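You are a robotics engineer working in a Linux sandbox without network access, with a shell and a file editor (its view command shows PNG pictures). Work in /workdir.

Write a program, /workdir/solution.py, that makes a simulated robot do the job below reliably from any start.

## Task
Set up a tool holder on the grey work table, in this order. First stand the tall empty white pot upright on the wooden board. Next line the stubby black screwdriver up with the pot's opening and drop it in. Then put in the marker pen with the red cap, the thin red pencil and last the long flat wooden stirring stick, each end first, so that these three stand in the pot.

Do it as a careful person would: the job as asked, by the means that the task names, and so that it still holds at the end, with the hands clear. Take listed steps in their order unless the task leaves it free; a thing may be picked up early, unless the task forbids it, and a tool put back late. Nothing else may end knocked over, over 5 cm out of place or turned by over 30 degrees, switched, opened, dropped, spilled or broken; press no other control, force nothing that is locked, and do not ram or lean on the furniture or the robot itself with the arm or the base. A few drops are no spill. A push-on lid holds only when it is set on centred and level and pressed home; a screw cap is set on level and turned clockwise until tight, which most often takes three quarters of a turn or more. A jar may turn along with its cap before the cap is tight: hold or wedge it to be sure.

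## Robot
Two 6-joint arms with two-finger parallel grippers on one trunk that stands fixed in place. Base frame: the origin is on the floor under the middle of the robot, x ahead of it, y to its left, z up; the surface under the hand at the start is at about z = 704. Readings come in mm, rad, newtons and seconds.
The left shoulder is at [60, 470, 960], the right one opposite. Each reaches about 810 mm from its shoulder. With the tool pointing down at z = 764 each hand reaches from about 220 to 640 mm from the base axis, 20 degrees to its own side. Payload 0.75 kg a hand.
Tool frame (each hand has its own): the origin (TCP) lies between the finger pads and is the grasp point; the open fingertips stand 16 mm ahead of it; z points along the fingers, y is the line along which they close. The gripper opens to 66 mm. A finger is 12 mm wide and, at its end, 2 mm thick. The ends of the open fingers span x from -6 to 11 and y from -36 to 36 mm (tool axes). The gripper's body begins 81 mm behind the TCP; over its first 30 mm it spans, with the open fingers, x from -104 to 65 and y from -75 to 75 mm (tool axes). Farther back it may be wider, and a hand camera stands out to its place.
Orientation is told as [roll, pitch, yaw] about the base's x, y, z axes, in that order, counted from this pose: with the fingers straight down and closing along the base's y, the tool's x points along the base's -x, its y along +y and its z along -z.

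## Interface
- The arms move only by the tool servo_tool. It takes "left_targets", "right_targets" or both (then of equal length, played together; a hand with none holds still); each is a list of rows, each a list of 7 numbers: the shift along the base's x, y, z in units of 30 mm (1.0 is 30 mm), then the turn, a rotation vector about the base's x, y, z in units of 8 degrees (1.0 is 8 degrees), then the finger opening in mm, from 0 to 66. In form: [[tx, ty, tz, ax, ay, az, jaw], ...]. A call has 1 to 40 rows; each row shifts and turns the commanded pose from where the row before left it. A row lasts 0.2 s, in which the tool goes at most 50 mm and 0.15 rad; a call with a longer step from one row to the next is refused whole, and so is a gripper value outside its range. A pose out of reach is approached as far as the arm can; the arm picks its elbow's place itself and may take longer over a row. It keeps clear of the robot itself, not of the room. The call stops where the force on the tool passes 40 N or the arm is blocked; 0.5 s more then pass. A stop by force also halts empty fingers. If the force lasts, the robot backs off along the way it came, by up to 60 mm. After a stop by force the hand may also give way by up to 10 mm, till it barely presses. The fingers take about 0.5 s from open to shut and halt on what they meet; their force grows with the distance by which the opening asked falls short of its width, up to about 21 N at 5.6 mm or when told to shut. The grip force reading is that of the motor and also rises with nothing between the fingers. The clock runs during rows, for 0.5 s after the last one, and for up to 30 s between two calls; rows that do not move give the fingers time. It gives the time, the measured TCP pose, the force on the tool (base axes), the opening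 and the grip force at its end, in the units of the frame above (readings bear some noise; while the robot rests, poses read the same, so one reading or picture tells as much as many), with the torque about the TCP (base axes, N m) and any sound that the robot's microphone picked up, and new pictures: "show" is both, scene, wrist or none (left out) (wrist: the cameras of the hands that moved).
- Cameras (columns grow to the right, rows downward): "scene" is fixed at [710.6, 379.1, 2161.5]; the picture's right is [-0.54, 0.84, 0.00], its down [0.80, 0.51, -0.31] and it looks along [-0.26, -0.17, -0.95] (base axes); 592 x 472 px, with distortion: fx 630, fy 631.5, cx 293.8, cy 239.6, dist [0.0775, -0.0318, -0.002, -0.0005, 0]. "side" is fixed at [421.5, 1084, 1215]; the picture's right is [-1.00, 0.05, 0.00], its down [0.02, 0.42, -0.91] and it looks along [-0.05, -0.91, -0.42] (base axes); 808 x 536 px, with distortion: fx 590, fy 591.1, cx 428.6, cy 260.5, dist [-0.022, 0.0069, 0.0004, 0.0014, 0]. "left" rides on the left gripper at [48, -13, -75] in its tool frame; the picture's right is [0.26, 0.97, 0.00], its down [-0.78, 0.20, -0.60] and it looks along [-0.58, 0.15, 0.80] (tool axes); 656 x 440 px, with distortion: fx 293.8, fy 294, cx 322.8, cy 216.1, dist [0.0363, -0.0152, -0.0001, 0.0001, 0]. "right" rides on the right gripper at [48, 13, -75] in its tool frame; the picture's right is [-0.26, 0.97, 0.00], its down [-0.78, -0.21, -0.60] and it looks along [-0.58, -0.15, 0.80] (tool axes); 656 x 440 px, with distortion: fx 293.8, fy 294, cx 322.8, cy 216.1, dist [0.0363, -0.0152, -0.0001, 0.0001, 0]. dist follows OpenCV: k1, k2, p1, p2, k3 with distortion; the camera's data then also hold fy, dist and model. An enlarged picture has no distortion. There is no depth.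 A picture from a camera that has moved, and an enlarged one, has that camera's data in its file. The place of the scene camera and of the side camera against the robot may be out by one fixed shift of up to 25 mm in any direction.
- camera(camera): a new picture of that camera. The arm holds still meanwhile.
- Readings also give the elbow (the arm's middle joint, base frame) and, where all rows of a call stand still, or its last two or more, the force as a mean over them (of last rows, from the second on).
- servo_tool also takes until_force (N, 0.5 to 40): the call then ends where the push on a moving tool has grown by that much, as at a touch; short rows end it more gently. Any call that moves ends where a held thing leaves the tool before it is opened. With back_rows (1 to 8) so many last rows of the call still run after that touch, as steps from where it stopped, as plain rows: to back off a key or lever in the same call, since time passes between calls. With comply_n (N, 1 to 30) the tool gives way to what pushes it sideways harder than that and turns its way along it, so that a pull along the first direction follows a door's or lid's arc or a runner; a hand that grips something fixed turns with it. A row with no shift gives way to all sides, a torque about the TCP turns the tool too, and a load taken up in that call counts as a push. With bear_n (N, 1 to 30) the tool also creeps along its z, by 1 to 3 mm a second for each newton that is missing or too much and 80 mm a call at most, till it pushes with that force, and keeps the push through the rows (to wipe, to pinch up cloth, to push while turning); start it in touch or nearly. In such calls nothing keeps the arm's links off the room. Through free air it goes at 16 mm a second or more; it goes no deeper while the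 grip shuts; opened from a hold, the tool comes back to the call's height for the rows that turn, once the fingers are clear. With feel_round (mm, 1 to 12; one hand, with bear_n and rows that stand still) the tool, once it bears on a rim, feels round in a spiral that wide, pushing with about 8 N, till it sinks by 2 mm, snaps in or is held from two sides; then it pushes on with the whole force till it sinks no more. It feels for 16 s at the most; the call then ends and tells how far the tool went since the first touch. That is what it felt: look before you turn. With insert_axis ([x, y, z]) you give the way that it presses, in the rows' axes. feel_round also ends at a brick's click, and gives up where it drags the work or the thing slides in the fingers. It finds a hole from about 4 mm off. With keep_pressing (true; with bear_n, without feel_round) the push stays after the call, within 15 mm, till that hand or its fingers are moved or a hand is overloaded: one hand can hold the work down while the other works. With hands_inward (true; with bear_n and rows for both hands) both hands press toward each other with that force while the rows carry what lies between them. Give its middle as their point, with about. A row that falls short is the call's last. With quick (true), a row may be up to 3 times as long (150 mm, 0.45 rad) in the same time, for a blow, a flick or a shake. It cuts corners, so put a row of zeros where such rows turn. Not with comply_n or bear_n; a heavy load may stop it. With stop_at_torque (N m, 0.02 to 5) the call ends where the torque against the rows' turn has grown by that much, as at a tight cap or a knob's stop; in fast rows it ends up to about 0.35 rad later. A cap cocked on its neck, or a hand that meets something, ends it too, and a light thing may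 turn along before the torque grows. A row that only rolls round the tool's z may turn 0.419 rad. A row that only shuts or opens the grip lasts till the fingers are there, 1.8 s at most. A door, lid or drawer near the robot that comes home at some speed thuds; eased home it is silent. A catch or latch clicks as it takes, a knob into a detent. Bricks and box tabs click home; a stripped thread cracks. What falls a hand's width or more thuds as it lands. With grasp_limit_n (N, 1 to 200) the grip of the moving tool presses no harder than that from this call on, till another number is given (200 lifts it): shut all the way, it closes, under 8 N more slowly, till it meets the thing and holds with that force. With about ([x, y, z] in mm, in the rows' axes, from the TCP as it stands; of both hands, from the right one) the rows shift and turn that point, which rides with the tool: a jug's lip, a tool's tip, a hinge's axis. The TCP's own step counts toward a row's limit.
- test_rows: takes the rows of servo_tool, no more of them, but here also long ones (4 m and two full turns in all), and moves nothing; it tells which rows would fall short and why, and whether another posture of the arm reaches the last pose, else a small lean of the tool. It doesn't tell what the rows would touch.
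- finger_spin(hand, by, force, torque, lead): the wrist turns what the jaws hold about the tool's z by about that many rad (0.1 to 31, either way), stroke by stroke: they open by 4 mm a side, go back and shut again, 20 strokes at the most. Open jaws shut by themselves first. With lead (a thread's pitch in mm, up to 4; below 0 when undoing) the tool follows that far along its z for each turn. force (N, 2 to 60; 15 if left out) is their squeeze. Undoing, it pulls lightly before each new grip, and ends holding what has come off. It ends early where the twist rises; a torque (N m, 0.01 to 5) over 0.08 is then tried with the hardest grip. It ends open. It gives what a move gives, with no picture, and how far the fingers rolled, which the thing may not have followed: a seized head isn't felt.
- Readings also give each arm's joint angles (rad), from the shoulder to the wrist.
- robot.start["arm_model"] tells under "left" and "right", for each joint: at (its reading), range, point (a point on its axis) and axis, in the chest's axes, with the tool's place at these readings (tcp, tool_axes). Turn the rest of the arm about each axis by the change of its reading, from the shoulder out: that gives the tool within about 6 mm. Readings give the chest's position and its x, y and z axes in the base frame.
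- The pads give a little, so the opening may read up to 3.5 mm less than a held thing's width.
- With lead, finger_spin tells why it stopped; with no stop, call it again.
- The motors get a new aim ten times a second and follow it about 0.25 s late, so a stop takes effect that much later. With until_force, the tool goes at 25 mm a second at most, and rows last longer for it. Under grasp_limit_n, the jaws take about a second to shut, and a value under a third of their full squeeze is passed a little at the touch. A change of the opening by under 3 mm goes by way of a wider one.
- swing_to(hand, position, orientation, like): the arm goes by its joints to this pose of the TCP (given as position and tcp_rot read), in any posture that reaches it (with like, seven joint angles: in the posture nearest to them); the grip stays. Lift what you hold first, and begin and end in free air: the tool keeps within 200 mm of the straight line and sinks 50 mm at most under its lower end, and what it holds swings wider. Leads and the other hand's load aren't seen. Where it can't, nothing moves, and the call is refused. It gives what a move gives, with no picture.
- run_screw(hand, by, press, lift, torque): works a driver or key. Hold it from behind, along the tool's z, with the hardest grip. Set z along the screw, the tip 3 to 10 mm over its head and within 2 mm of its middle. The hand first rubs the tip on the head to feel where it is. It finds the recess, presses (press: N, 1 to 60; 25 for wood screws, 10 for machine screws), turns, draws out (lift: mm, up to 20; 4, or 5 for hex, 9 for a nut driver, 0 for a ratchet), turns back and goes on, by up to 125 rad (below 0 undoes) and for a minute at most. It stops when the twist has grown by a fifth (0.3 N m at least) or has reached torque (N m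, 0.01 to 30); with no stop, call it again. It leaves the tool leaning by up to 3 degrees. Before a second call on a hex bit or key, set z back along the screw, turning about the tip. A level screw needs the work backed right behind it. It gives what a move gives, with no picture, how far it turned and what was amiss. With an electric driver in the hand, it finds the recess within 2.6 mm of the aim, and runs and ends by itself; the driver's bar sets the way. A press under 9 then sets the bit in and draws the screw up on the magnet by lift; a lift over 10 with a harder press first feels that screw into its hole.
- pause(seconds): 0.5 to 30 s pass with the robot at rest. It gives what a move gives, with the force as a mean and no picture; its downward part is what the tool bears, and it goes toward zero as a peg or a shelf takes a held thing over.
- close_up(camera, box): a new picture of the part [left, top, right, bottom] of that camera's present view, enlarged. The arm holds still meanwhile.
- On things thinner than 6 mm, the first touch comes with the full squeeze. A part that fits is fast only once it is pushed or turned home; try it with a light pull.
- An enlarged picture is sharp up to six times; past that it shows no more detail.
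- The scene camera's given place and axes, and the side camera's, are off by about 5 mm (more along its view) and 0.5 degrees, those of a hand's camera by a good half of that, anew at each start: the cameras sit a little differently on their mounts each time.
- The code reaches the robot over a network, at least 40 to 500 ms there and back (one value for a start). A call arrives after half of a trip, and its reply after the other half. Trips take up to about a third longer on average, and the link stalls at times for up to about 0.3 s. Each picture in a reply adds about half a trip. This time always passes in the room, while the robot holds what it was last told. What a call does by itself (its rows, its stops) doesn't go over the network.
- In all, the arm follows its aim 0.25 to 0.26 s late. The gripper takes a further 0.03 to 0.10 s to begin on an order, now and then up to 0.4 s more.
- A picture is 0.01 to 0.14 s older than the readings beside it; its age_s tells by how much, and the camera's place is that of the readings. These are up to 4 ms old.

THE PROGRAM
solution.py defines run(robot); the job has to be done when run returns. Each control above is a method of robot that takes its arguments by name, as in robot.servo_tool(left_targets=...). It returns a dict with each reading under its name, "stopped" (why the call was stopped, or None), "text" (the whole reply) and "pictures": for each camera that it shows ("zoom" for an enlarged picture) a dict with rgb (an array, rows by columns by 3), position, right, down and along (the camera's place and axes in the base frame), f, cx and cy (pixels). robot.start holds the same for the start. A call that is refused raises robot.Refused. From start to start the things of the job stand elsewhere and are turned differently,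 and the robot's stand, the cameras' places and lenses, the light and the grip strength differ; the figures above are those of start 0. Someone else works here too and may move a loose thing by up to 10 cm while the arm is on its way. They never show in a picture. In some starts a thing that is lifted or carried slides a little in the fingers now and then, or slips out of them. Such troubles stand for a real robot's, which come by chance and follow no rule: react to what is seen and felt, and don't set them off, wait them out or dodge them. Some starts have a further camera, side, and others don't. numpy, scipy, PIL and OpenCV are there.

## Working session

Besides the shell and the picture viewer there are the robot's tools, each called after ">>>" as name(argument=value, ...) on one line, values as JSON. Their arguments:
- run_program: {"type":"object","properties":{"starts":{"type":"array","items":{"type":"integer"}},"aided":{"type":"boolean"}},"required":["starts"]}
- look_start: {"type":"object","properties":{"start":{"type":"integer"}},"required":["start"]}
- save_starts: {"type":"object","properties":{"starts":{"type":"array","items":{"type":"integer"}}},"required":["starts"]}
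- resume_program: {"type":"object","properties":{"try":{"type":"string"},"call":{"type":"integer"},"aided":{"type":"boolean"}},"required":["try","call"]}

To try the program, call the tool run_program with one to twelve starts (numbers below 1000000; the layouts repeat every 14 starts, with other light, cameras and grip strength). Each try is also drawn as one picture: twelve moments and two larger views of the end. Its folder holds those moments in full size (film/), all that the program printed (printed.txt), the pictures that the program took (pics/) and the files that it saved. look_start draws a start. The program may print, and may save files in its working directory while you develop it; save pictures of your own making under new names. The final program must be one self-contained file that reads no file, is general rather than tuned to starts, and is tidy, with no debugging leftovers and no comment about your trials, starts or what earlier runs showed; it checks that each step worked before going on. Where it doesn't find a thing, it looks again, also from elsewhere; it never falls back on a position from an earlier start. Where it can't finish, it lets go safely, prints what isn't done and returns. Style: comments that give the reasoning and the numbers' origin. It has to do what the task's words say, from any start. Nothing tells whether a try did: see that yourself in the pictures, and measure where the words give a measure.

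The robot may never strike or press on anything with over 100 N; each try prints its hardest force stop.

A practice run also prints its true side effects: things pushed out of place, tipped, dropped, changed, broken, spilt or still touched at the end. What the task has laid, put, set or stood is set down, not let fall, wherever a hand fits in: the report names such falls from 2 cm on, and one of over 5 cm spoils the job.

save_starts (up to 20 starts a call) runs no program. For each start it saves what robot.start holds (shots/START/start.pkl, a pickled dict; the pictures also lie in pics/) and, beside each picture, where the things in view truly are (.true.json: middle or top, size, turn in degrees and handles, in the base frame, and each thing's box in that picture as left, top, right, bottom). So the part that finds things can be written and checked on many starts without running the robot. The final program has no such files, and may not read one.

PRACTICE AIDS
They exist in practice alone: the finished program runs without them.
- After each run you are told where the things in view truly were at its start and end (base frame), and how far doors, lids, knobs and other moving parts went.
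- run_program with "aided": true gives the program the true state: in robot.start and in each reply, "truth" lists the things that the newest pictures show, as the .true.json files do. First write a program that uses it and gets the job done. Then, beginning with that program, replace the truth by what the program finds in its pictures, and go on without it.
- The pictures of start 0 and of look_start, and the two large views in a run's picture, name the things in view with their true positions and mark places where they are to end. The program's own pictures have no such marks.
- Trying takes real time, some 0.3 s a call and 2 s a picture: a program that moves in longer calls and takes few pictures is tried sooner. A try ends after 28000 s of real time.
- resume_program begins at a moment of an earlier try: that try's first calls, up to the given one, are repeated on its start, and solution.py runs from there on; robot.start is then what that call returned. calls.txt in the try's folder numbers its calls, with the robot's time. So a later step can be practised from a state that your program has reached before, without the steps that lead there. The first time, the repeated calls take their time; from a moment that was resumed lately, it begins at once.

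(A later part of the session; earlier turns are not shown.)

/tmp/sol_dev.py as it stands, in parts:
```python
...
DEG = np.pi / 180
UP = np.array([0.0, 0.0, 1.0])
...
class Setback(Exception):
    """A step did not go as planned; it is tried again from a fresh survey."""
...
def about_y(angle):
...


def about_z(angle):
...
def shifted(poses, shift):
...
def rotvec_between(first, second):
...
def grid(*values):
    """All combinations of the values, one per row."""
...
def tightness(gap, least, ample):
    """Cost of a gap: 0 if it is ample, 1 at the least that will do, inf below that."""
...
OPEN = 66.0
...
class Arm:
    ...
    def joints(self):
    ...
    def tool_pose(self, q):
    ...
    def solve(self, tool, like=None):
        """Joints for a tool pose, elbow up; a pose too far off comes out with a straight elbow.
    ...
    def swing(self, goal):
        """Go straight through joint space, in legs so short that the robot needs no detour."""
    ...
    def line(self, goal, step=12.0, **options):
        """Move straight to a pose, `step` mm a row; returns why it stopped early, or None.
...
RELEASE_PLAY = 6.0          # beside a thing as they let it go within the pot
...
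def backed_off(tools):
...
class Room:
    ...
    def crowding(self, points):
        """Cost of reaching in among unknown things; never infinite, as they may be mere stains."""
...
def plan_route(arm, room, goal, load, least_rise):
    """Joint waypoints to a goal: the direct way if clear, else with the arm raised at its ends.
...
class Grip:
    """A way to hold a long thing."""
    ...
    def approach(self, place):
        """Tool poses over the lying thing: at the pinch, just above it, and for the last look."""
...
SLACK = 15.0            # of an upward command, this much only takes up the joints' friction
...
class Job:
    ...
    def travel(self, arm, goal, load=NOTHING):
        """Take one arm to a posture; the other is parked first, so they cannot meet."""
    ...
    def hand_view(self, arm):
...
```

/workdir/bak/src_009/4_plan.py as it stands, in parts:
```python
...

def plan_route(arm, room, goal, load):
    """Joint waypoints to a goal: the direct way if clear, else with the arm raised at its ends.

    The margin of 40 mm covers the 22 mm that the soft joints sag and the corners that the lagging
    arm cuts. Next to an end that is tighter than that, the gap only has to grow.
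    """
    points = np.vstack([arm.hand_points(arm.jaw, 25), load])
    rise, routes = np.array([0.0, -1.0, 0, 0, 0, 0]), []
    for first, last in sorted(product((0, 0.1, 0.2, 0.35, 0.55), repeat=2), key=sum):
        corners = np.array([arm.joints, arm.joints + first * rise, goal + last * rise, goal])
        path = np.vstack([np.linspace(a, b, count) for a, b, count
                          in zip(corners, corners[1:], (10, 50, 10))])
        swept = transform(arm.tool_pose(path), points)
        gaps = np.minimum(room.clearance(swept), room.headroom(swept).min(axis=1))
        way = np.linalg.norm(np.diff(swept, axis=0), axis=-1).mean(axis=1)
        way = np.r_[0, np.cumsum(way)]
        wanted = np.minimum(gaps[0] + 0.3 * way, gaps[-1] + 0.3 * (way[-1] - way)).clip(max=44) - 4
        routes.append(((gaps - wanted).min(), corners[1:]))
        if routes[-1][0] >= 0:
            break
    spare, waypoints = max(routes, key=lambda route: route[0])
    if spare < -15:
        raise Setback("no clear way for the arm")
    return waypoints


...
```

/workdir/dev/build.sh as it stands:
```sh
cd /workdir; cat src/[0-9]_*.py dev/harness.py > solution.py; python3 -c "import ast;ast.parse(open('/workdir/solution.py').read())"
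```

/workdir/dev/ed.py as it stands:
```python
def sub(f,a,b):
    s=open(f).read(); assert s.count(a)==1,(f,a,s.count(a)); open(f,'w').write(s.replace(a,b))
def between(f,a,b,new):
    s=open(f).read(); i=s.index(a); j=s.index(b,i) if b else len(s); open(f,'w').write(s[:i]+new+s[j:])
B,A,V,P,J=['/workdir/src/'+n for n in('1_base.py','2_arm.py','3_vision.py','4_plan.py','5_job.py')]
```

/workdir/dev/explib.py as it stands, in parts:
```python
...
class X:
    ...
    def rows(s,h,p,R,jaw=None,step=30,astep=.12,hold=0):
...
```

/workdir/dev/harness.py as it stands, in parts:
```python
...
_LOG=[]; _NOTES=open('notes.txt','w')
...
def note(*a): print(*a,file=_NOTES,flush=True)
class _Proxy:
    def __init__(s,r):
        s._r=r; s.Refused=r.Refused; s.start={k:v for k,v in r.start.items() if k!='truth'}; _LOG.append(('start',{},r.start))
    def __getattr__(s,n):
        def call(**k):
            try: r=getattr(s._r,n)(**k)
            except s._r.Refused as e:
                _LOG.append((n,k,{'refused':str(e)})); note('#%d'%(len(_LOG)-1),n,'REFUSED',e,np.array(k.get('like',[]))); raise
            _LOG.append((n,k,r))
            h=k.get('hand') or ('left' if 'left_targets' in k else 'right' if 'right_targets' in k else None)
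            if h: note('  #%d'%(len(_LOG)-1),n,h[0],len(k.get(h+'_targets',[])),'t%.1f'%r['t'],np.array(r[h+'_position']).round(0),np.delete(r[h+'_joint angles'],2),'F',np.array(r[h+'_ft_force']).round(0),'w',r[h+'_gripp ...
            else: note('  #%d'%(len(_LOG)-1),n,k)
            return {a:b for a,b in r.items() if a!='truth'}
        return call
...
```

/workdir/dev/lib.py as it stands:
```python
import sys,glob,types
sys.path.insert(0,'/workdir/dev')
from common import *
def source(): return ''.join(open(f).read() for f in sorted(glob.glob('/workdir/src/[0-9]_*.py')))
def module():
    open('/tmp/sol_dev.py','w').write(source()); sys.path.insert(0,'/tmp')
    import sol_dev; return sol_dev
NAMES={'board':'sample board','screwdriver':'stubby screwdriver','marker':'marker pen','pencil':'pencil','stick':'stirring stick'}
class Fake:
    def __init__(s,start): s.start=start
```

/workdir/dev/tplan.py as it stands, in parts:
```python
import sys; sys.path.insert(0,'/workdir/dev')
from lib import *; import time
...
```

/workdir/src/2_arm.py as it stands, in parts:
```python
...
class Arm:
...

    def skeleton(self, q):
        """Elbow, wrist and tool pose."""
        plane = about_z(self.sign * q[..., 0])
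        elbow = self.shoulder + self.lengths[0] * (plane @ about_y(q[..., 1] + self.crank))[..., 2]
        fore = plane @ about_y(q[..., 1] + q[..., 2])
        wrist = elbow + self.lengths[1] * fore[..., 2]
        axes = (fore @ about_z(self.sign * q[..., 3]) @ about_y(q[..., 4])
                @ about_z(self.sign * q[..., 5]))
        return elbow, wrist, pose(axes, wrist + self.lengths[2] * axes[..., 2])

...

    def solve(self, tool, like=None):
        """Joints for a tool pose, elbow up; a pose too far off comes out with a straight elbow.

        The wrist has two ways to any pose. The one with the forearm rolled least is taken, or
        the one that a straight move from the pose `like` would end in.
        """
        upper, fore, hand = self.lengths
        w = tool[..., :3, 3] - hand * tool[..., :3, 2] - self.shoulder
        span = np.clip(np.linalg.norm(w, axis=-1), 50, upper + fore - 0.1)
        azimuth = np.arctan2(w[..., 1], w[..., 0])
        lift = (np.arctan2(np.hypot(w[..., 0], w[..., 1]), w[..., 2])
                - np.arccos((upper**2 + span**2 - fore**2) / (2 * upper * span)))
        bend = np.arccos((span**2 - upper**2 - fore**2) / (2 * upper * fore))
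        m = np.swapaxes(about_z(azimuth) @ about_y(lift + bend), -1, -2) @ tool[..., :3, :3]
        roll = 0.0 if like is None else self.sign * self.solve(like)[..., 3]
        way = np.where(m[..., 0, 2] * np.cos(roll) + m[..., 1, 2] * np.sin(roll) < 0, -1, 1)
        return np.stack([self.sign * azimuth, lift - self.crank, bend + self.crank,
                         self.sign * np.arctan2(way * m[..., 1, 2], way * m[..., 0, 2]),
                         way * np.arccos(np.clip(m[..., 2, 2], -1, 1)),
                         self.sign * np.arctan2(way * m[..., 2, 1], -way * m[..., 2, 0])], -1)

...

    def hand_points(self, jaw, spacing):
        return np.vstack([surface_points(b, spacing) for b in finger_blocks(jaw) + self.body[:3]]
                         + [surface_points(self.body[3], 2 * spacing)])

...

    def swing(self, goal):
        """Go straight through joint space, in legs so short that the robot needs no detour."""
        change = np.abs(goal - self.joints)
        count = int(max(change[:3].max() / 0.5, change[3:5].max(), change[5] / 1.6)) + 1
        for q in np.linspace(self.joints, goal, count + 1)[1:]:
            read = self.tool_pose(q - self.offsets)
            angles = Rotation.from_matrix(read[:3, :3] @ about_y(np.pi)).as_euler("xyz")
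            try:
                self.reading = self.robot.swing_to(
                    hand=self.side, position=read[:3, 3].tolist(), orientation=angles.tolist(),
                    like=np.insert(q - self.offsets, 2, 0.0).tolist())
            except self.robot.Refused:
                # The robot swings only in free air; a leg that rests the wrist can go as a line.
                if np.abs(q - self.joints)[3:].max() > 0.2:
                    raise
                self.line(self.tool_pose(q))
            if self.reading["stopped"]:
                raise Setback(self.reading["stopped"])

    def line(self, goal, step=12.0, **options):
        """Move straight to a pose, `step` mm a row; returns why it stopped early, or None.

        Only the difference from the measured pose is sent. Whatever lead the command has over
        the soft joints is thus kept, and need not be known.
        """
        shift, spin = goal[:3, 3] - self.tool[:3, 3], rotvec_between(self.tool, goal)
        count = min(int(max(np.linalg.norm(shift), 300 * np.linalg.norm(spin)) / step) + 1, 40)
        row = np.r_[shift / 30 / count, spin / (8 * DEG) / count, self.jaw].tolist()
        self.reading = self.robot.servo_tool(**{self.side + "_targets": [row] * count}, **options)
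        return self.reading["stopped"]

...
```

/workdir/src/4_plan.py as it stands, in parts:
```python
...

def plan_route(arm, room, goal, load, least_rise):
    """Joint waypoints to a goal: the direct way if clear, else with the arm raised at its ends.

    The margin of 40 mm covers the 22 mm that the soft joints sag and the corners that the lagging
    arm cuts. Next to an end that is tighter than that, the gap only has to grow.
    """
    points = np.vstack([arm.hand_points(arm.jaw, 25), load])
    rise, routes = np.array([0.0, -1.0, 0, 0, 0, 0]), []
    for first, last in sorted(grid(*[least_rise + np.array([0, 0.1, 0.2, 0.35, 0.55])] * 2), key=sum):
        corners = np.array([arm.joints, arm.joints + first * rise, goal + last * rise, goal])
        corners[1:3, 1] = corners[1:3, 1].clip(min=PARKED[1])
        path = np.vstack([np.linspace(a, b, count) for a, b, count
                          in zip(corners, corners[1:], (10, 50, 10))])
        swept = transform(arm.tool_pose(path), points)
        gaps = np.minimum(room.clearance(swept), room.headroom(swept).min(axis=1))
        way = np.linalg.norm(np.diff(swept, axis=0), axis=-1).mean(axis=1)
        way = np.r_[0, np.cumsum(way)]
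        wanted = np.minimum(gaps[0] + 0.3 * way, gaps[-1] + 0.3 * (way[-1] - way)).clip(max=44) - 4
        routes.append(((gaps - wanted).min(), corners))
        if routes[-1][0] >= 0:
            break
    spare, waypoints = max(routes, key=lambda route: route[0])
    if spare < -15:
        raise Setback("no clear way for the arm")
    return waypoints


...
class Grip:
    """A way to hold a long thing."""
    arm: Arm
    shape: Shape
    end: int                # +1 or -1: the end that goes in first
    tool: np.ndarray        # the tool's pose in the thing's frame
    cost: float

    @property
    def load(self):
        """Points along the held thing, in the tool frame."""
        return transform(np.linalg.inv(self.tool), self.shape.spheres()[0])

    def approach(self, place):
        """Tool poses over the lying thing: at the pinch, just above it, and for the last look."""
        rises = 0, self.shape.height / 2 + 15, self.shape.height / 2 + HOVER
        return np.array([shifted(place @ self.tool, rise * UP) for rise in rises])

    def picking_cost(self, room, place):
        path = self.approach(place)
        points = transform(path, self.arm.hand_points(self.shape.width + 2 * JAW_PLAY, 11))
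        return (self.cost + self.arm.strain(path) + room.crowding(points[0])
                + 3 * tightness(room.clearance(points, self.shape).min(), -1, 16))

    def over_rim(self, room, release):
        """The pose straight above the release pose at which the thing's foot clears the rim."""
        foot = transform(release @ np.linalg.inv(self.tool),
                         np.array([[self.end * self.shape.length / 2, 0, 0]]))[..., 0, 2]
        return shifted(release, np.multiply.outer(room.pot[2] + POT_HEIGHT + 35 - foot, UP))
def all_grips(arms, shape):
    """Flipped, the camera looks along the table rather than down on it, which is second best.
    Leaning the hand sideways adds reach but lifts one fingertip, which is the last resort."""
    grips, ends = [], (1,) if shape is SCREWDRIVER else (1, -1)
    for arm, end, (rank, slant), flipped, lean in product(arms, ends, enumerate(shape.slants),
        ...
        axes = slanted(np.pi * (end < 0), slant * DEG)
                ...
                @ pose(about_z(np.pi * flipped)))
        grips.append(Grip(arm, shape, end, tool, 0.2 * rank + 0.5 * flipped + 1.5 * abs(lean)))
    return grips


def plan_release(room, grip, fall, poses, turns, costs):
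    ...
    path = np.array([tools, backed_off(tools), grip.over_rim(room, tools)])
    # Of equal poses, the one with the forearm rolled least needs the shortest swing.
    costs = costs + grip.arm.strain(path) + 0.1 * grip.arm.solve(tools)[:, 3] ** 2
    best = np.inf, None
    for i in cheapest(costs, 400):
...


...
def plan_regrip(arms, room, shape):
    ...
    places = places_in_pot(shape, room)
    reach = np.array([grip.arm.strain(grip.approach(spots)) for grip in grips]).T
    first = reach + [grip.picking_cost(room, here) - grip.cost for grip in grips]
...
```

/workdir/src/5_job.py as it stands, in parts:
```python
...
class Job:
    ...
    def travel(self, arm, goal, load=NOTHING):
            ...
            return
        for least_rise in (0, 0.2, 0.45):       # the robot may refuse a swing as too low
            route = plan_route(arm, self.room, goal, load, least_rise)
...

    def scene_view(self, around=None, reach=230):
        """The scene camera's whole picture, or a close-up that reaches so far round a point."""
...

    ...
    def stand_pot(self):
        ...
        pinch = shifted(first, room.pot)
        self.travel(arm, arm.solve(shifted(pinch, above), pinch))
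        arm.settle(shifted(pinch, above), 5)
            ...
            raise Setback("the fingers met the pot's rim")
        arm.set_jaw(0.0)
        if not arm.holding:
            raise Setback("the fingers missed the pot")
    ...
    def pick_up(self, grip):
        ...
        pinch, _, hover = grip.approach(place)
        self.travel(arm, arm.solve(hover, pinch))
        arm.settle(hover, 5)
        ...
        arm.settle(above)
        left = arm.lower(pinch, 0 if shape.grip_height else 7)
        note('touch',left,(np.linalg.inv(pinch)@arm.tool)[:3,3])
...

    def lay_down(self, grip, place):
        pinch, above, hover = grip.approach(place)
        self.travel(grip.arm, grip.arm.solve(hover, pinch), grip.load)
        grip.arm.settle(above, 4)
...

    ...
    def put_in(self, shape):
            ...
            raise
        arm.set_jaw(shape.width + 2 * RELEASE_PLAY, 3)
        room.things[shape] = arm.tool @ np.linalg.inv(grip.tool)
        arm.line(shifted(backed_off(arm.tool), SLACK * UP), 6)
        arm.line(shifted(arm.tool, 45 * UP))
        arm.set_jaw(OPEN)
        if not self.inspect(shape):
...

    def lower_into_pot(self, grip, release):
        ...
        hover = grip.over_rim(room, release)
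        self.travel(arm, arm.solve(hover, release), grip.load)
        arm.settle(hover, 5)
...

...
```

```bash
cd /workdir; cp -r src bak/src_010; cat > /tmp/e.py <<'E'
import sys; sys.path.insert(0,'/workdir/dev')
from ed import *
between(A,'    def solve(self, tool, like=None):','        upper, fore, hand = self.lengths','''    def solve(self, tool, bend=1):
        """Joints for a tool pose, elbow up; a pose too far off comes out with a straight elbow.

        The wrist has two ways to any pose: bent forward (bend = 1) or backward (-1).
        """
''')
between(A,'        bend = np.arccos((span**2','    def hand_points','''        fold = np.arccos((span**2 - upper**2 - fore**2) / (2 * upper * fore))
        m = np.swapaxes(about_z(azimuth) @ about_y(lift + fold), -1, -2) @ tool[..., :3, :3]
        return np.stack([self.sign * azimuth, lift - self.crank, fold + self.crank,
                         self.sign * np.arctan2(bend * m[..., 1, 2], bend * m[..., 0, 2]),
                         bend * np.arccos(np.clip(m[..., 2, 2], -1, 1)),
                         self.sign * np.arctan2(bend * m[..., 2, 1], -bend * m[..., 2, 0])], -1)

    def strain(self, tools, bend=1):
        """Cost of passing through these poses (first axis): 0 if easy, inf if out of reach.

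        Near a straight wrist its two rolls swing widely for small moves, and the robot refuses
        to swing a load through there. A forearm that is rolled far makes for long swings.
        """
        q = self.solve(tools, bend)
        margin = np.minimum(q - self.limits[:, 0], self.limits[:, 1] - q).min(axis=(0, -1))
        costs = (tightness(margin, 0, 0.2) + 1.5 * tightness(np.abs(q[..., 4]).min(axis=0), 0.25, 0.5)
                 + 0.1 * q[0, ..., 3] ** 2)
        return np.where(np.ptp(q, axis=0).max(axis=-1) < 1.5, costs, np.inf)

''')
sub(A,'''    def skeleton(self, q):''','''    @property
    def push(self):
        """Downward push at the TCP in N, as the joint that lifts the upper arm feels it.

        The force reading, which acts at the wrist, swings by 20 N with the friction of all the
        joints. This one joint's share is steady to half a newton while the tool sinks freely.
        """
        _, wrist, tool = self.skeleton(self.joints)
        axis = np.cross(wrist - self.shoulder, UP)
        torque = np.cross(wrist - self.shoulder, self.reading[self.side + "_ft_force"])
        return axis @ torque / (axis @ np.cross(tool[:3, 3] - self.shoulder, UP))

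    def skeleton(self, q):''')
between(A,'    def swing(self, goal):','    def line(','''    def swing(self, goal):
        """Go straight through joint space, in legs so short that the robot needs no detour."""
        change = np.abs(goal - self.joints)
        count = int(max(change[:3].max() / 0.5, change[3:5].max(), change[5] / 1.6)) + 1
        for q in np.linspace(self.joints, goal, count + 1)[1:]:
            read = self.tool_pose(q - self.offsets)
            angles = Rotation.from_matrix(read[:3, :3] @ about_y(np.pi)).as_euler("xyz")
            try:
                self.take(self.robot.swing_to(
                    hand=self.side, position=read[:3, 3].tolist(), orientation=angles.tolist(),
                    like=np.insert(q - self.offsets, 2, 0.0).tolist()))
            except self.robot.Refused:
                # The robot swings only in free air. Unless the wrist has to pass through
                # straight, short lines can follow the same way.
                if q[4] * self.joints[4] < 0:
                    raise
                for tool in self.tool_pose(np.linspace(self.joints, q, 5)[1:]):
                    self.line(tool, 25)

    def take(self, reading):
        self.reading = reading
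        if reading["stopped"]:
            raise Setback(reading["stopped"])

''')
between(A,'    def line(',None,'''    def line(self, goal, step=12.0):
        """Move straight to a pose, `step` mm a row.

        Only the difference from the measured pose is sent. Whatever lead the command has over
        the soft joints is thus kept, and need not be known.
        """
        shift, spin = goal[:3, 3] - self.tool[:3, 3], rotvec_between(self.tool, goal)
        count = min(int(max(np.linalg.norm(shift), 300 * np.linalg.norm(spin)) / step) + 1, 40)
        row = np.r_[shift / 30 / count, spin / (8 * DEG) / count, self.jaw].tolist()
        self.take(self.robot.servo_tool(**{self.side + "_targets": [row] * count}))

    def settle(self, goal, tolerance=2.5, step=12.0):
        """Move straight to a pose, then make up for what joint friction has held back."""
        for _ in range(3):
            self.line(goal, step)
            miss = np.linalg.norm(goal[:3, 3] - self.tool[:3, 3])
            if max(miss, 120 * np.linalg.norm(rotvec_between(self.tool, goal))) < tolerance:
                break

    def lower(self, goal, beyond=0.0):
        """Sink to a pose, or up to `beyond` past it, till it touches; returns the height left.

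        A touch is a step that falls short while the push is 2.5 N over that of the free steps.
        Before any free step the limit is 14 N, twice the usual friction. The joints give 1 mm
        for 1.5 N, so the last steps of 3 mm press with 5 N at the most.
        """
        free = []
        for _ in range(40):
            left = self.tool[2, 3] - goal[2, 3]
            if left + beyond < 1.0:
                break
            step = min(left + beyond, np.clip(left / 2.5, 3, 10))
            self.line(shifted(goal, (left - step) * UP), 5.0)
            if self.tool[2, 3] - goal[2, 3] < left - 0.65 * step:
                free.append(self.push)
            elif self.push > (np.median(free) + 2.5 if free else 14.0):
                # Ease off, or the fingers drag as they shut and the arm springs as they open.
                self.line(shifted(self.tool, self.push / 1.5 * UP))
                break
        return self.tool[2, 3] - goal[2, 3]

    def set_jaw(self, jaw, rows=1):
        """Open or shut at rest, gradually if over several rows."""
        widths = np.r_[np.linspace(min(self.opening, OPEN), jaw, rows + 1)[1:], jaw].clip(0, OPEN)
        self.jaw = jaw
        self.reading = self.robot.servo_tool(
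            **{self.side + "_targets": [[0.0] * 6 + [float(w)] for w in widths]})
''')
sub(P,'def plan_route(arm, room, goal, load, least_rise):','def plan_route(arm, room, goal, load):')
sub(P,'sorted(grid(*[least_rise + np.array([0, 0.1, 0.2, 0.35, 0.55])] * 2), key=sum)','sorted(product((0, 0.1, 0.2, 0.35, 0.55), repeat=2), key=sum)')
sub(P,'''    tool: np.ndarray        # the tool's pose in the thing's frame
''','''    tool: np.ndarray        # the tool's pose in the thing's frame
    bend: int               # of the wrist, which cannot change while the thing is held
''')
sub(P,'self.arm.strain(path) + room.crowding(points[0])','self.arm.strain(path, self.bend) + room.crowding(points[0])')
sub(P,'''        grips.append(Grip(arm, shape, end, tool, 0.2 * rank + 0.5 * flipped + 1.5 * abs(lean)))
''','''        cost = 0.2 * rank + 0.5 * flipped + 1.5 * abs(lean)
        grips += [Grip(arm, shape, end, tool, bend, cost) for bend in (1, -1)]
''')
sub(P,'''    # Of equal poses, the one with the forearm rolled least needs the shortest swing.
    costs = costs + grip.arm.strain(path) + 0.1 * grip.arm.solve(tools)[:, 3] ** 2
''','''    costs = costs + grip.arm.strain(path, grip.bend)
''')
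sub(P,'grip.arm.strain(grip.approach(spots))','grip.arm.strain(grip.approach(spots), grip.bend)')
between(J,'        for least_rise in','    def scene_view','''        route = plan_route(arm, self.room, goal, load)
        for last, waypoint in zip(route, route[1:]):
            if np.abs(waypoint - last).max() > 0.01:
                arm.swing(waypoint)

''')
sub(J,'arm.solve(shifted(pinch, above), pinch)','arm.solve(shifted(pinch, above))')
sub(J,'self.travel(arm, arm.solve(hover, pinch))','self.travel(arm, arm.solve(hover, grip.bend))')
sub(J,'grip.arm.solve(hover, pinch)','grip.arm.solve(hover, grip.bend)')
sub(J,'arm.solve(hover, release)','arm.solve(hover, grip.bend)')
E
python3 /tmp/e.py && time python3 dev/tplan.py $(seq 0 13)
```

```text
0 pot left [458.  29. 716.] [ 0.28  0.39  1.89 -0.    0.75  1.59] [ 0.93  0.73  1.22 -0.08  1.1   2.27] off 0 0.2s
   regrip? 3.7 2.9 [ 353. -187.] [-1.   -0.09] (array([ 385., -315.]), array([-1.,  0.]))
   scr r c3.69 slant 34 cl 8 [0.52 0.96 1.34 0.46 1.37 0.14] [ 0.98  0.78  1.19 -0.43  0.66  0.73] tilt 20 az 30 z 109 gap 16 foot 159 1.3s
   mar r c3.38 slant -31 cl 20 [ 1.17  0.68  1.97 -1.08  0.59  2.19] [0.56 0.82 1.54 1.71 0.92 0.84] tilt 10 az -90 z 72 gap -1 foot 12 2.9s
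   pen r c2.64 slant -22 cl 97 [ 0.67  0.69  1.85 -0.62  0.31  1.06] [0.73 0.9  1.12 1.16 0.93 1.35] tilt 12 az 120 z 89 gap 7 foot 14 1.4s
   sti l c1.20 slant 13 cl 293 [-0.07  0.9   1.34 -0.11  1.11 -0.38] [ 0.57  0.88  1.16  1.46  0.95 -1.77] tilt 10 az -45 z 123 gap 22 foot 9 0.7s
1 pot left [389.  36. 716.] [ 0.41  0.31  2.02  0.02  0.7  -1.69] [ 1.    0.55  1.56 -0.06  0.94 -1.06] off 0 0.2s
   scr r c1.15 slant 35 cl 53 [0.05 0.54 2.45 1.93 0.55 0.24] [ 1.1   0.68  1.37 -0.56  0.63  0.96] tilt 20 az 30 z 109 gap 16 foot 149 0.3s
   regrip? 4.9 2.7 [ 430. -120.] [1. 0.] (array([ 430., -184.]), array([ 0.5 , -0.87]))
   mar r c1.61 slant 38 cl 30 [0.28 0.91 1.48 0.75 1.08 0.85] [ 0.89  0.83  1.16  0.74  0.71 -1.12] tilt 11 az 75 z 72 gap 4 foot 4 9.1s
   pen r c1.62 slant -45 cl 114 [ 0.24  0.69  2.25  2.65  0.6  -3.01] [0.8  0.47 1.96 2.01 0.46 0.79] tilt 11 az -105 z 89 gap 5 foot 16 0.8s
   sti l c0.42 slant 22 cl 206 [-0.31  0.68  1.87  0.69  0.6   1.25] [ 0.64  0.78  1.24  0.97  1.63 -2.27] tilt 10 az 165 z 123 gap 39 foot 15 0.7s
2 pot left [381. 100. 716.] [-0.07 -0.06  2.57  0.02  0.52  1.48] [ 1.01  0.47  1.7  -0.12  0.92  2.65] off 0 0.2s
   scr r c1.20 slant 35 cl 43 [ 0.69  0.73  1.87 -1.39  0.41 -1.11] [ 1.12  0.82  1.1  -0.31  0.65  0.52] tilt 20 az 45 z 109 gap 16 foot 167 0.4s
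   mar r c2.96 slant 31 cl 12 [ 1.14  0.83  1.61 -0.81  0.78 -1.15] [ 0.71  0.91  1.33  1.55  1.   -2.15] tilt 10 az -75 z 72 gap -1 foot 12 2.7s
   pen r c0.97 slant 30 cl 99 [0.73 0.99 1.23 0.15 1.43 0.25] [ 1.01  0.86  1.12  0.85  0.53 -1.2 ] tilt 11 az 105 z 89 gap 5 foot 16 0.9s
   sti l c0.73 slant 22 cl 249 [-0.3   0.88  1.41 -0.1   1.22 -0.21] [ 1.42  0.74  1.54 -1.17  1.67  2.43] tilt 10 az -180 z 123 gap 41 foot 15 0.7s
3 pot left [415. -41. 716.] [ 0.67  0.25  2.12 -0.03  0.66  1.74] [ 1.03  0.81  1.07 -0.06  1.16  2.1 ] off 0 0.2s
   scr r c1.07 slant 35 cl 36 [ 0.59  0.6   2.22 -1.67  0.5  -0.58] [ 1.09  0.86  1.04 -0.63  1.33  1.8 ] tilt 20 az -30 z 109 gap 16 foot 180 0.3s
   mar r c1.16 slant 38 cl 36 [0.22 0.96 1.37 0.96 0.74 1.31] [ 0.75  0.71  1.41  0.87  0.72 -1.38] tilt 11 az 75 z 72 gap 4 foot 10 0.8s
   pen r c0.77 slant 30 cl 19 [ 0.92  0.71  1.88 -0.84  0.73 -0.9 ] [ 0.7   0.65  1.52  1.21  0.55 -1.51] tilt 11 az 45 z 89 gap 4 foot 13 1.0s
   sti l c0.43 slant 22 cl 202 [-0.33  0.73  1.76  0.43  0.9   0.74] [ 0.84  0.67  1.44  1.33  0.78 -2.  ] tilt 13 az -150 z 122 gap 41 foot 13 0.7s
4 pot left [381. -52. 716.] [ 0.83  0.18  2.24 -0.01  0.61  1.62] [ 1.06  0.75  1.19 -0.03  1.1   1.86] off 0 0.3s
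   scr r c0.80 slant 35 cl 41 [ 0.2   0.68  1.99 -0.29  1.06 -0.23] [ 1.14  0.76  1.22 -0.64  1.29  1.89] tilt 20 az -30 z 109 gap 16 foot 236 0.3s
   mar r c2.44 slant -45 cl 25 [ 0.53  0.69  2.22 -2.93  0.56  3.07] [0.82 0.61 1.54 0.73 0.64 1.87] tilt 9 az 90 z 72 gap 4 foot 12 0.8s
   pen r c0.66 slant 30 cl 256 [-0.2   0.88  1.48  0.48  1.14  0.72] [ 0.69  0.79  1.25  0.81  1.49 -2.19] tilt 11 az 165 z 89 gap 5 foot 13 0.9s
   sti l c0.76 slant 22 cl 280 [0.22 0.97 1.21 0.19 1.3  0.42] [ 0.94  0.7   1.36  1.3   0.53 -1.66] tilt 10 az -105 z 123 gap 14 foot 14 0.7s
5 pot left [465.  92. 716.] [0.26 0.14 2.29 0.   0.59 1.57] [ 0.84  0.59  1.49 -0.07  0.97  2.18] off 0 0.2s
   scr r c2.40 slant 44 cl 12 [ 0.53  0.64  2.34 -2.42  0.64 -0.15] [0.9  0.87 1.02 0.34 0.53 0.02] tilt 20 az -30 z 129 gap 18 foot 216 0.4s
   mar l c2.25 slant -38 cl 13 [ 1.26  1.01  1.24 -0.92  0.62  1.55] [0.58 0.86 1.13 0.8  1.23 1.32] tilt 9 az -120 z 72 gap 4 foot 10 1.9s
   pen r c1.47 slant 30 cl 53 [ 0.71  0.57  2.26 -1.76  0.37 -0.64] [ 1.27  0.9   1.28 -1.58  0.92  2.09] tilt 10 az -165 z 89 gap 3 foot 14 1.2s
   sti l c0.40 slant 22 cl 253 [-0.14  0.85  1.49 -0.01  1.19 -0.03] [ 1.03  0.58  1.64 -1.23  1.2   2.35] tilt 13 az 90 z 122 gap 14 foot 13 0.7s
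6 pot left [ 407. -137.  716.] [ 0.6   0.58  1.66  0.71  0.75 -1.76] [ 1.02  0.93  0.93  0.4   0.87 -1.04] off 0 0.3s
   scr r c1.12 slant 35 cl 69 [ 0.13  0.98  1.27 -0.38  1.4  -0.53] [ 1.01  0.57  1.59 -0.71  1.08  1.91] tilt 20 az -30 z 109 gap 16 foot 167 0.3s
   regrip? 4.4 1.3 [ 555. -293.] [-0.95  0.31] (array([ 555., -293.]), array([-0.5 , -0.87]))
   mar r c1.09 slant 38 cl 79 [0.05 0.77 1.83 1.34 0.56 0.96] [ 0.6   0.53  1.75  1.02  0.72 -1.69] tilt 11 az 75 z 72 gap 4 foot 10 9.0s
   pen r c1.87 slant -30 cl 26 [0.3  0.51 2.69 2.83 0.57 3.11] [0.53 0.48 1.89 1.56 0.64 1.1 ] tilt 7 az 45 z 90 gap 8 foot 18 0.8s
   sti l c1.15 slant 13 cl 110 [ 0.58  0.61  1.98 -0.4   0.41 -2.04] [ 0.92  0.89  1.16  1.59  0.82 -2.1 ] tilt 10 az -165 z 123 gap 24 foot 15 0.8s
7 pot left [345. 134. 716.] [ 0.33  0.58  1.55  0.01  1.13 -1.5 ] [ 0.77  0.7   1.27  0.06  1.26 -1.08] off 0 0.2s
   scr r c1.45 slant 25 cl 25 [ 1.03  0.96  1.25 -0.13  1.36 -0.26] [ 1.28  0.9   1.01 -0.78  0.77  1.21] tilt 20 az 30 z 119 gap 17 foot 148 0.3s
   mar l c2.14 slant -38 cl 12 [ 1.26  0.94  1.41 -0.99  0.72  1.85] [0.7  0.41 1.96 1.15 0.61 1.36] tilt 11 az -75 z 72 gap 4 foot 10 0.9s
   pen r c0.92 slant 30 cl 194 [0.32 0.71 1.88 1.07 0.51 1.17] [ 1.11  0.88  1.09  0.75  0.45 -1.08] tilt 11 az 120 z 89 gap 4 foot 15 0.9s
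   sti l c0.41 slant 22 cl 210 [ 0.    0.75  1.71 -0.08  1.06 -0.14] [ 1.48  0.59  1.82 -1.11  1.63  2.61] tilt 10 az 165 z 123 gap 22 foot 14 0.7s
8 pot left [550.  37. 716.] [0.56 0.25 2.17 0.33 0.52 1.85] [0.75 0.85 1.01 0.14 1.02 2.25] off 0 0.2s
   scr r c1.51 slant 35 cl 95 [-0.33  0.57  2.34  1.38  0.62  0.41] [ 0.74  0.91  0.96  0.48  0.52 -0.22] tilt 20 az -15 z 129 gap 15 foot 246 0.5s
   mar r c3.06 slant 38 cl 11 [ 0.79  0.64  2.22 -1.92  0.51 -0.45] [ 0.94  0.79  1.49 -2.03  0.41  2.27] tilt 10 az -150 z 72 gap -1 foot 11 2.9s
   pen r c1.43 slant 38 cl 60 [ 0.86  0.67  2.11 -1.87  0.47 -0.58] [ 0.56  0.8   1.39  1.55  0.65 -1.96] tilt 10 az -105 z 89 gap 3 foot 14 1.2s
   sti l c1.11 slant 13 cl 166 [ 0.33  0.66  1.87 -0.18  0.41 -2.67] [ 1.01  0.93  1.12 -1.36  1.36  2.24] tilt 13 az 105 z 122 gap 27 foot 13 0.7s
9 pot left [442. -13. 716.] [ 0.58  0.37  1.93 -0.01  0.74 -1.51] [ 0.96  0.77  1.14 -0.05  1.13 -1.11] off 0 0.2s
   scr r c1.76 slant 25 cl 11 [ 0.7   0.47  2.45 -1.27  0.45 -0.51] [ 1.12  0.88  1.05 -0.85  1.19  1.7 ] tilt 20 az -15 z 119 gap 17 foot 178 0.4s
   regrip? 5.1 1.3 [ 554. -194.] [ 0.48 -0.87] (array([ 554., -194.]), array([-0.17, -0.98]))
   mar r c1.09 slant 38 cl 76 [0.21 0.9  1.51 1.01 0.74 1.18] [ 0.76  0.83  1.16  0.78  0.8  -1.25] tilt 11 az 75 z 72 gap 4 foot 9 9.2s
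   pen r c0.89 slant 30 cl 30 [ 1.09  0.78  1.71 -0.61  0.96 -0.77] [ 0.47  0.68  1.76  1.7   1.   -2.39] tilt 10 az -90 z 89 gap 3 foot 19 1.1s
   sti l c0.42 slant 22 cl 227 [0.25 0.91 1.35 0.04 1.27 0.09] [ 0.77  0.72  1.3   1.19  0.87 -1.85] tilt 13 az -135 z 122 gap 28 foot 13 0.7s
10 pot right [ 388. -146.  716.] [ 1.03  0.88  1.01 -0.12  0.99  0.83] [0.65 0.32 1.99 0.   0.55 0.4 ] off 0 0.4s
   scr r c1.94 slant 25 cl 11 [-0.4   0.77  1.66  0.56  0.89  0.96] [ 1.1   0.55  1.68 -0.88  1.16  2.1 ] tilt 20 az -30 z 119 gap 17 foot 249 0.4s
   mar r c1.73 slant 38 cl 18 [ 0.44  0.59  2.62 -2.75  0.72  0.04] [ 0.61  0.48  1.85  1.06  0.69 -1.75] tilt 11 az 75 z 72 gap 4 foot 10 1.2s
   pen r c1.10 slant 30 cl 34 [ 0.28  0.51  2.57 -2.    0.49 -0.12] [ 0.53  0.65  1.53  0.74  1.49 -2.39] tilt 11 az 165 z 89 gap 5 foot 13 1.0s
   sti l c0.69 slant 22 cl 170 [-0.05  0.6   2.08  0.89  0.46  1.18] [ 1.2   0.86  1.11 -1.3   0.79  1.86] tilt 10 az 45 z 123 gap 33 foot 13 0.8s
11 pot left [384. -40. 716.] [ 0.66  0.19  2.22 -0.03  0.62  1.72] [ 1.08  0.75  1.19 -0.07  1.11  2.16] off 0 0.2s
   scr r c1.57 slant 25 cl 81 [-0.15  0.84  1.51  0.4   1.09  0.72] [ 1.2   0.84  1.12 -0.79  1.4   1.95] tilt 20 az -30 z 119 gap 17 foot 190 0.4s
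   mar r c1.06 slant 38 cl 77 [0.11 0.61 2.33 1.29 0.7  0.32] [ 0.8   0.65  1.53  0.92  0.65 -1.41] tilt 11 az 75 z 72 gap 4 foot 10 0.8s
   pen r c0.72 slant 30 cl 228 [0.09 0.76 1.76 0.9  0.65 1.17] [ 0.71  0.83  1.18  0.82  1.5  -2.16] tilt 11 az 165 z 89 gap 5 foot 13 0.9s
   sti l c0.99 slant 30 cl 84 [ 0.41  0.55  2.33 -1.6   0.45 -0.53] [ 0.68  0.54  1.75  1.81  0.65 -2.04] tilt 10 az 45 z 123 gap 45 foot 13 0.7s
12 pot left [462. -81. 716.] [ 0.46  0.52  1.78  0.63  1.02 -2.31] [ 0.88  0.87  1.05  0.48  0.87 -1.22] off 0 0.2s
   scr r c1.95 slant -25 cl 130 [-0.33  0.55  2.21  1.05  0.49 -2.26] [ 1.03  0.83  1.14 -0.83  1.28 -1.29] tilt 20 az -30 z 119 gap 17 foot 172 0.3s
   mar r c2.61 slant 36 cl 26 [0.42 0.96 1.39 0.46 1.38 0.1 ] [ 0.63  0.74  1.34  0.86  0.82 -1.45] tilt 11 az 75 z 72 gap 4 foot 10 1.3s
   pen r c0.68 slant 30 cl 79 [0.38 0.87 1.49 0.08 1.3  0.11] [ 0.58  0.69  1.45  1.15  0.65 -1.52] tilt 11 az 45 z 89 gap 4 foot 13 0.9s
   sti l c0.45 slant 22 cl 123 [-0.02  0.58  2.12  0.49  0.72  0.56] [ 0.88  0.82  1.16  1.27  0.57 -1.69] tilt 10 az -135 z 123 gap 40 foot 17 0.8s
13 pot left [400.  47. 716.] [ 0.65  0.15  2.28 -0.03  0.6  -1.42] [ 0.96  0.54  1.57 -0.06  0.93 -1.1 ] off 0 0.2s
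   scr r c0.79 slant 35 cl 26 [ 0.64  0.78  1.74 -0.33  1.19 -0.34] [ 1.09  0.73  1.28 -0.52  0.67  0.91] tilt 20 az 30 z 109 gap 16 foot 157 0.3s
   mar r c2.27 slant 38 cl 12 [0.43 0.87 1.58 0.73 1.07 0.77] [ 0.92  0.84  1.14  0.68  0.68 -1.09] tilt 11 az 90 z 72 gap 1 foot 6 2.8s
   pen r c0.77 slant 30 cl 155 [0.45 0.89 1.44 0.3  1.26 0.44] [ 1.13  0.84  1.16 -0.99  0.95  1.69] tilt 11 az -15 z 89 gap 5 foot 12 0.9s
   sti l c0.71 slant 22 cl 301 [-0.02  0.96  1.25  0.18  1.28  0.4 ] [ 0.75  0.57  1.57  1.29  0.68 -1.76] tilt 13 az -90 z 122 gap 21 foot 13 0.7s
real	1m20.593s
user	1m16.597s
sys	0m3.949s
```

```bash
cd /workdir; cat > /tmp/e.py <<'E'
import sys; sys.path.insert(0,'/workdir/dev')
from ed import *
between(J,'        left = arm.lower(pinch, 0 if shape.grip_height else 7)','        arm.set_jaw(0.0)\n        note(\'width\'','''        beyond = 0 if shape.grip_height else 7
        left = arm.lower(pinch, beyond)
        if abs(pinch[2, 1]) > 0.1:      # a leaning hand gets lower once its fingers are closer
            arm.set_jaw(shape.width + 8)
            left = arm.lower(pinch, beyond)
        note('touch',left,(np.linalg.inv(pinch)@arm.tool)[:3,3])
        if left > 8:
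            raise Setback(f"the fingers did not get down beside the {shape.name}")
''')
sub(J,'''        arm.set_jaw(shape.width + 2 * RELEASE_PLAY, 3)
        room.things[shape] = arm.tool @ np.linalg.inv(grip.tool)
        arm.line(shifted(backed_off(arm.tool), SLACK * UP), 6)
        arm.line(shifted(arm.tool, 45 * UP))
''','''        peek(self,arm,'down')  # DEV
        arm.set_jaw(shape.width + 2 * RELEASE_PLAY, 3)
        peek(self,arm,'open')  # DEV
        room.things[shape] = arm.tool @ np.linalg.inv(grip.tool)
        arm.line(shifted(backed_off(arm.tool), SLACK * UP), 6)
        arm.line(shifted(arm.tool, 45 * UP))
        peek(self,arm,'clear')  # DEV
''')
H='/workdir/dev/harness.py'
sub(H,"'F',np.array(r[h+'_ft_force']).round(0),","'F',np.array(r[h+'_ft_force']).round(0),'P%.1f'%_push(h,r),")
sub(H,"class _Proxy:","""def _push(h,r):
    a=copy([a for a in _JOB[-1].arms if a.side==h][0]); a.reading=r; return a.push
def _short(t): return '%s %s y%s t%s %s;'%(t['name'].split()[-1][:5],np.array(t['centre']).astype(int),t.get('yaw'),t.get('tilt'),np.array(t.get('foot_top_z',[])).astype(int))
def peek(job,arm,tag):
    job.hand_view(arm)
    note('PEEK',tag,*[_short(t) for t in _LOG[-1][2].get('truth') or [] if 'board' not in t['name'] and 'centre' in t and np.hypot(*(t['centre'][:2]-job.room.pot[:2]))<110])
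class _Proxy:""")
E
python3 /tmp/e.py; sh dev/build.sh
```

```text
(no output)
```

>>> run_program(starts=[0,9,6,15], aided=true)

```text
start 0: the program ran to its end; ended at 459 s after 351 calls; force stops 0; side effects: none; picture: runs/011_start0/film.png
truly, at the start (base frame, mm): mixing pot middle [526.0, 339.0, 769.0], turned 16.0 degrees; sample board middle [458.0, 29.0, 710.0], turned -172.0 degrees; stubby screwdriver middle [353.0, -187.0, 720.0], turned -175.0 degrees; marker pen middle [364.0, -133.0, 713.0], turned 176.0 degrees; pencil middle [505.0, -195.0, 708.0], turned -170.0 degrees; stirring stick middle [466.0, 543.0, 708.0], turned -21.0 degrees
truly, at the end (base frame, mm): mixing pot middle [460.0, 20.0, 781.0], turned 27.0 degrees; sample board middle [458.0, 29.0, 710.0], turned -172.0 degrees; stubby screwdriver middle [467.0, 16.0, 736.0], turned -145.0 degrees; marker pen middle [452.0, 8.0, 772.0], turned 158.0 degrees; pencil middle [445.0, 65.0, 803.0], turned 106.0 degrees; stirring stick middle [412.0, 47.0, 836.0], turned -31.0 degrees; lifter lever middle [408.0, -700.0, 766.0], turned to 48.0 degrees (shut 48.0, open 0.0); suction lifter middle [430.0, -700.0, 760.0], turned -90.0 degrees
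truly, parts that move: lifter lever turns from 48 (shut) to 0 (open) degrees: 48 at the start, 48 to 48 on the way, 48 at the end
putting in the marker: stopped (right hand): the held thing left the tool; the commanded pose is now the measured one

start 9: the program ran to its end; ended at 536 s after 382 calls; force stops 0; side effects: none; picture: runs/011_start9/film.png
truly, at the start (base frame, mm): mixing pot middle [460.0, 213.0, 769.0], turned -131.0 degrees; sample board middle [442.0, -13.0, 710.0], turned 4.0 degrees; stubby screwdriver middle [335.0, -377.0, 720.0], turned -41.0 degrees; marker pen middle [554.0, -194.0, 713.0], turned -61.0 degrees; pencil middle [365.0, -202.0, 708.0], turned -49.0 degrees; stirring stick middle [411.0, 364.0, 708.0], turned -8.0 degrees
truly, at the end (base frame, mm): mixing pot middle [450.0, -33.0, 781.0], turned -135.0 degrees; sample board middle [442.0, -13.0, 710.0], turned 4.0 degrees; stubby screwdriver middle [455.0, -32.0, 736.0], turned 169.0 degrees; marker pen middle [447.0, 5.0, 787.0], turned 101.0 degrees; pencil middle [406.0, -6.0, 804.0], turned 174.0 degrees; stirring stick middle [424.0, -75.0, 839.0], turned -123.0 degrees
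truly, parts that move: lifter lever turns from 48 (shut) to 0 (open) degrees: 48 at the start, 48 to 48 on the way, 48 at the end
putting in the pencil: the pencil is not where it was
putting in the stick: the stick is not to be seen in the pot

start 6: the program ran to its end; ended at 486 s after 363 calls; force stops 0; side effects: none; picture: runs/011_start6/film.png
truly, at the start (base frame, mm): mixing pot middle [486.0, 91.0, 769.0], turned 78.0 degrees; sample board middle [407.0, -137.0, 710.0], turned 2.0 degrees; stubby screwdriver middle [476.0, -505.0, 720.0], turned -133.0 degrees; marker pen middle [555.0, -293.0, 713.0], turned 162.0 degrees; pencil middle [361.0, -325.0, 708.0], turned -144.0 degrees; stirring stick middle [482.0, 283.0, 708.0], turned 10.0 degrees
truly, at the end (base frame, mm): mixing pot middle [417.0, -136.0, 781.0], turned 83.0 degrees; sample board middle [407.0, -137.0, 710.0], turned 2.0 degrees; stubby screwdriver middle [422.0, -135.0, 736.0], turned 152.0 degrees; marker pen middle [423.0, -136.0, 768.0], turned 50.0 degrees; pencil middle [382.0, -100.0, 804.0], turned -44.0 degrees; stirring stick middle [366.0, -136.0, 840.0], turned 6.0 degrees; lifter lever middle [409.0, -650.0, 766.0], turned to 48.0 degrees (shut 48.0, open 0.0); suction lifter middle [430.0, -650.0, 760.0], turned -90.0 degrees
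truly, parts that move: lifter lever turns from 48 (shut) to 0 (open) degrees: 48 at the start, 48 to 48 on the way, 48 at the end
putting in the pencil: the pencil is not where it was

start 15: the program ran to its end; ended at 392 s after 322 calls; force stops 0; side effects: none; picture: runs/011_start15/film.png
truly, at the start (base frame, mm): mixing pot middle [471.0, 279.0, 769.0], turned -174.0 degrees; sample board middle [389.0, 36.0, 710.0], turned 98.0 degrees; stubby screwdriver middle [377.0, -335.0, 720.0], turned 61.0 degrees; marker pen middle [430.0, -120.0, 713.0], turned 0.0 degrees; pencil middle [512.0, -280.0, 708.0], turned -144.0 degrees; stirring stick middle [519.0, 475.0, 708.0], turned 123.0 degrees
truly, at the end (base frame, mm): mixing pot middle [391.0, 38.0, 781.0], turned 179.0 degrees; sample board middle [389.0, 36.0, 710.0], turned 98.0 degrees; stubby screwdriver middle [397.0, 36.0, 736.0], turned -149.0 degrees; marker pen middle [392.0, 33.0, 769.0], turned 144.0 degrees; pencil middle [400.0, -12.0, 804.0], turned -55.0 degrees; stirring stick middle [341.0, 6.0, 848.0], turned -153.0 degrees; lifter lever middle [409.0, -700.0, 766.0], turned to 48.0 degrees (shut 48.0, open 0.0); suction lifter middle [430.0, -700.0, 760.0], turned -90.0 degrees
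truly, parts that move: lifter lever turns from 48 (shut) to 0 (open) degrees: 48 at the start, 48 to 48 on the way, 48 at the end
standing the pot on the board: the pot is not where it was
```

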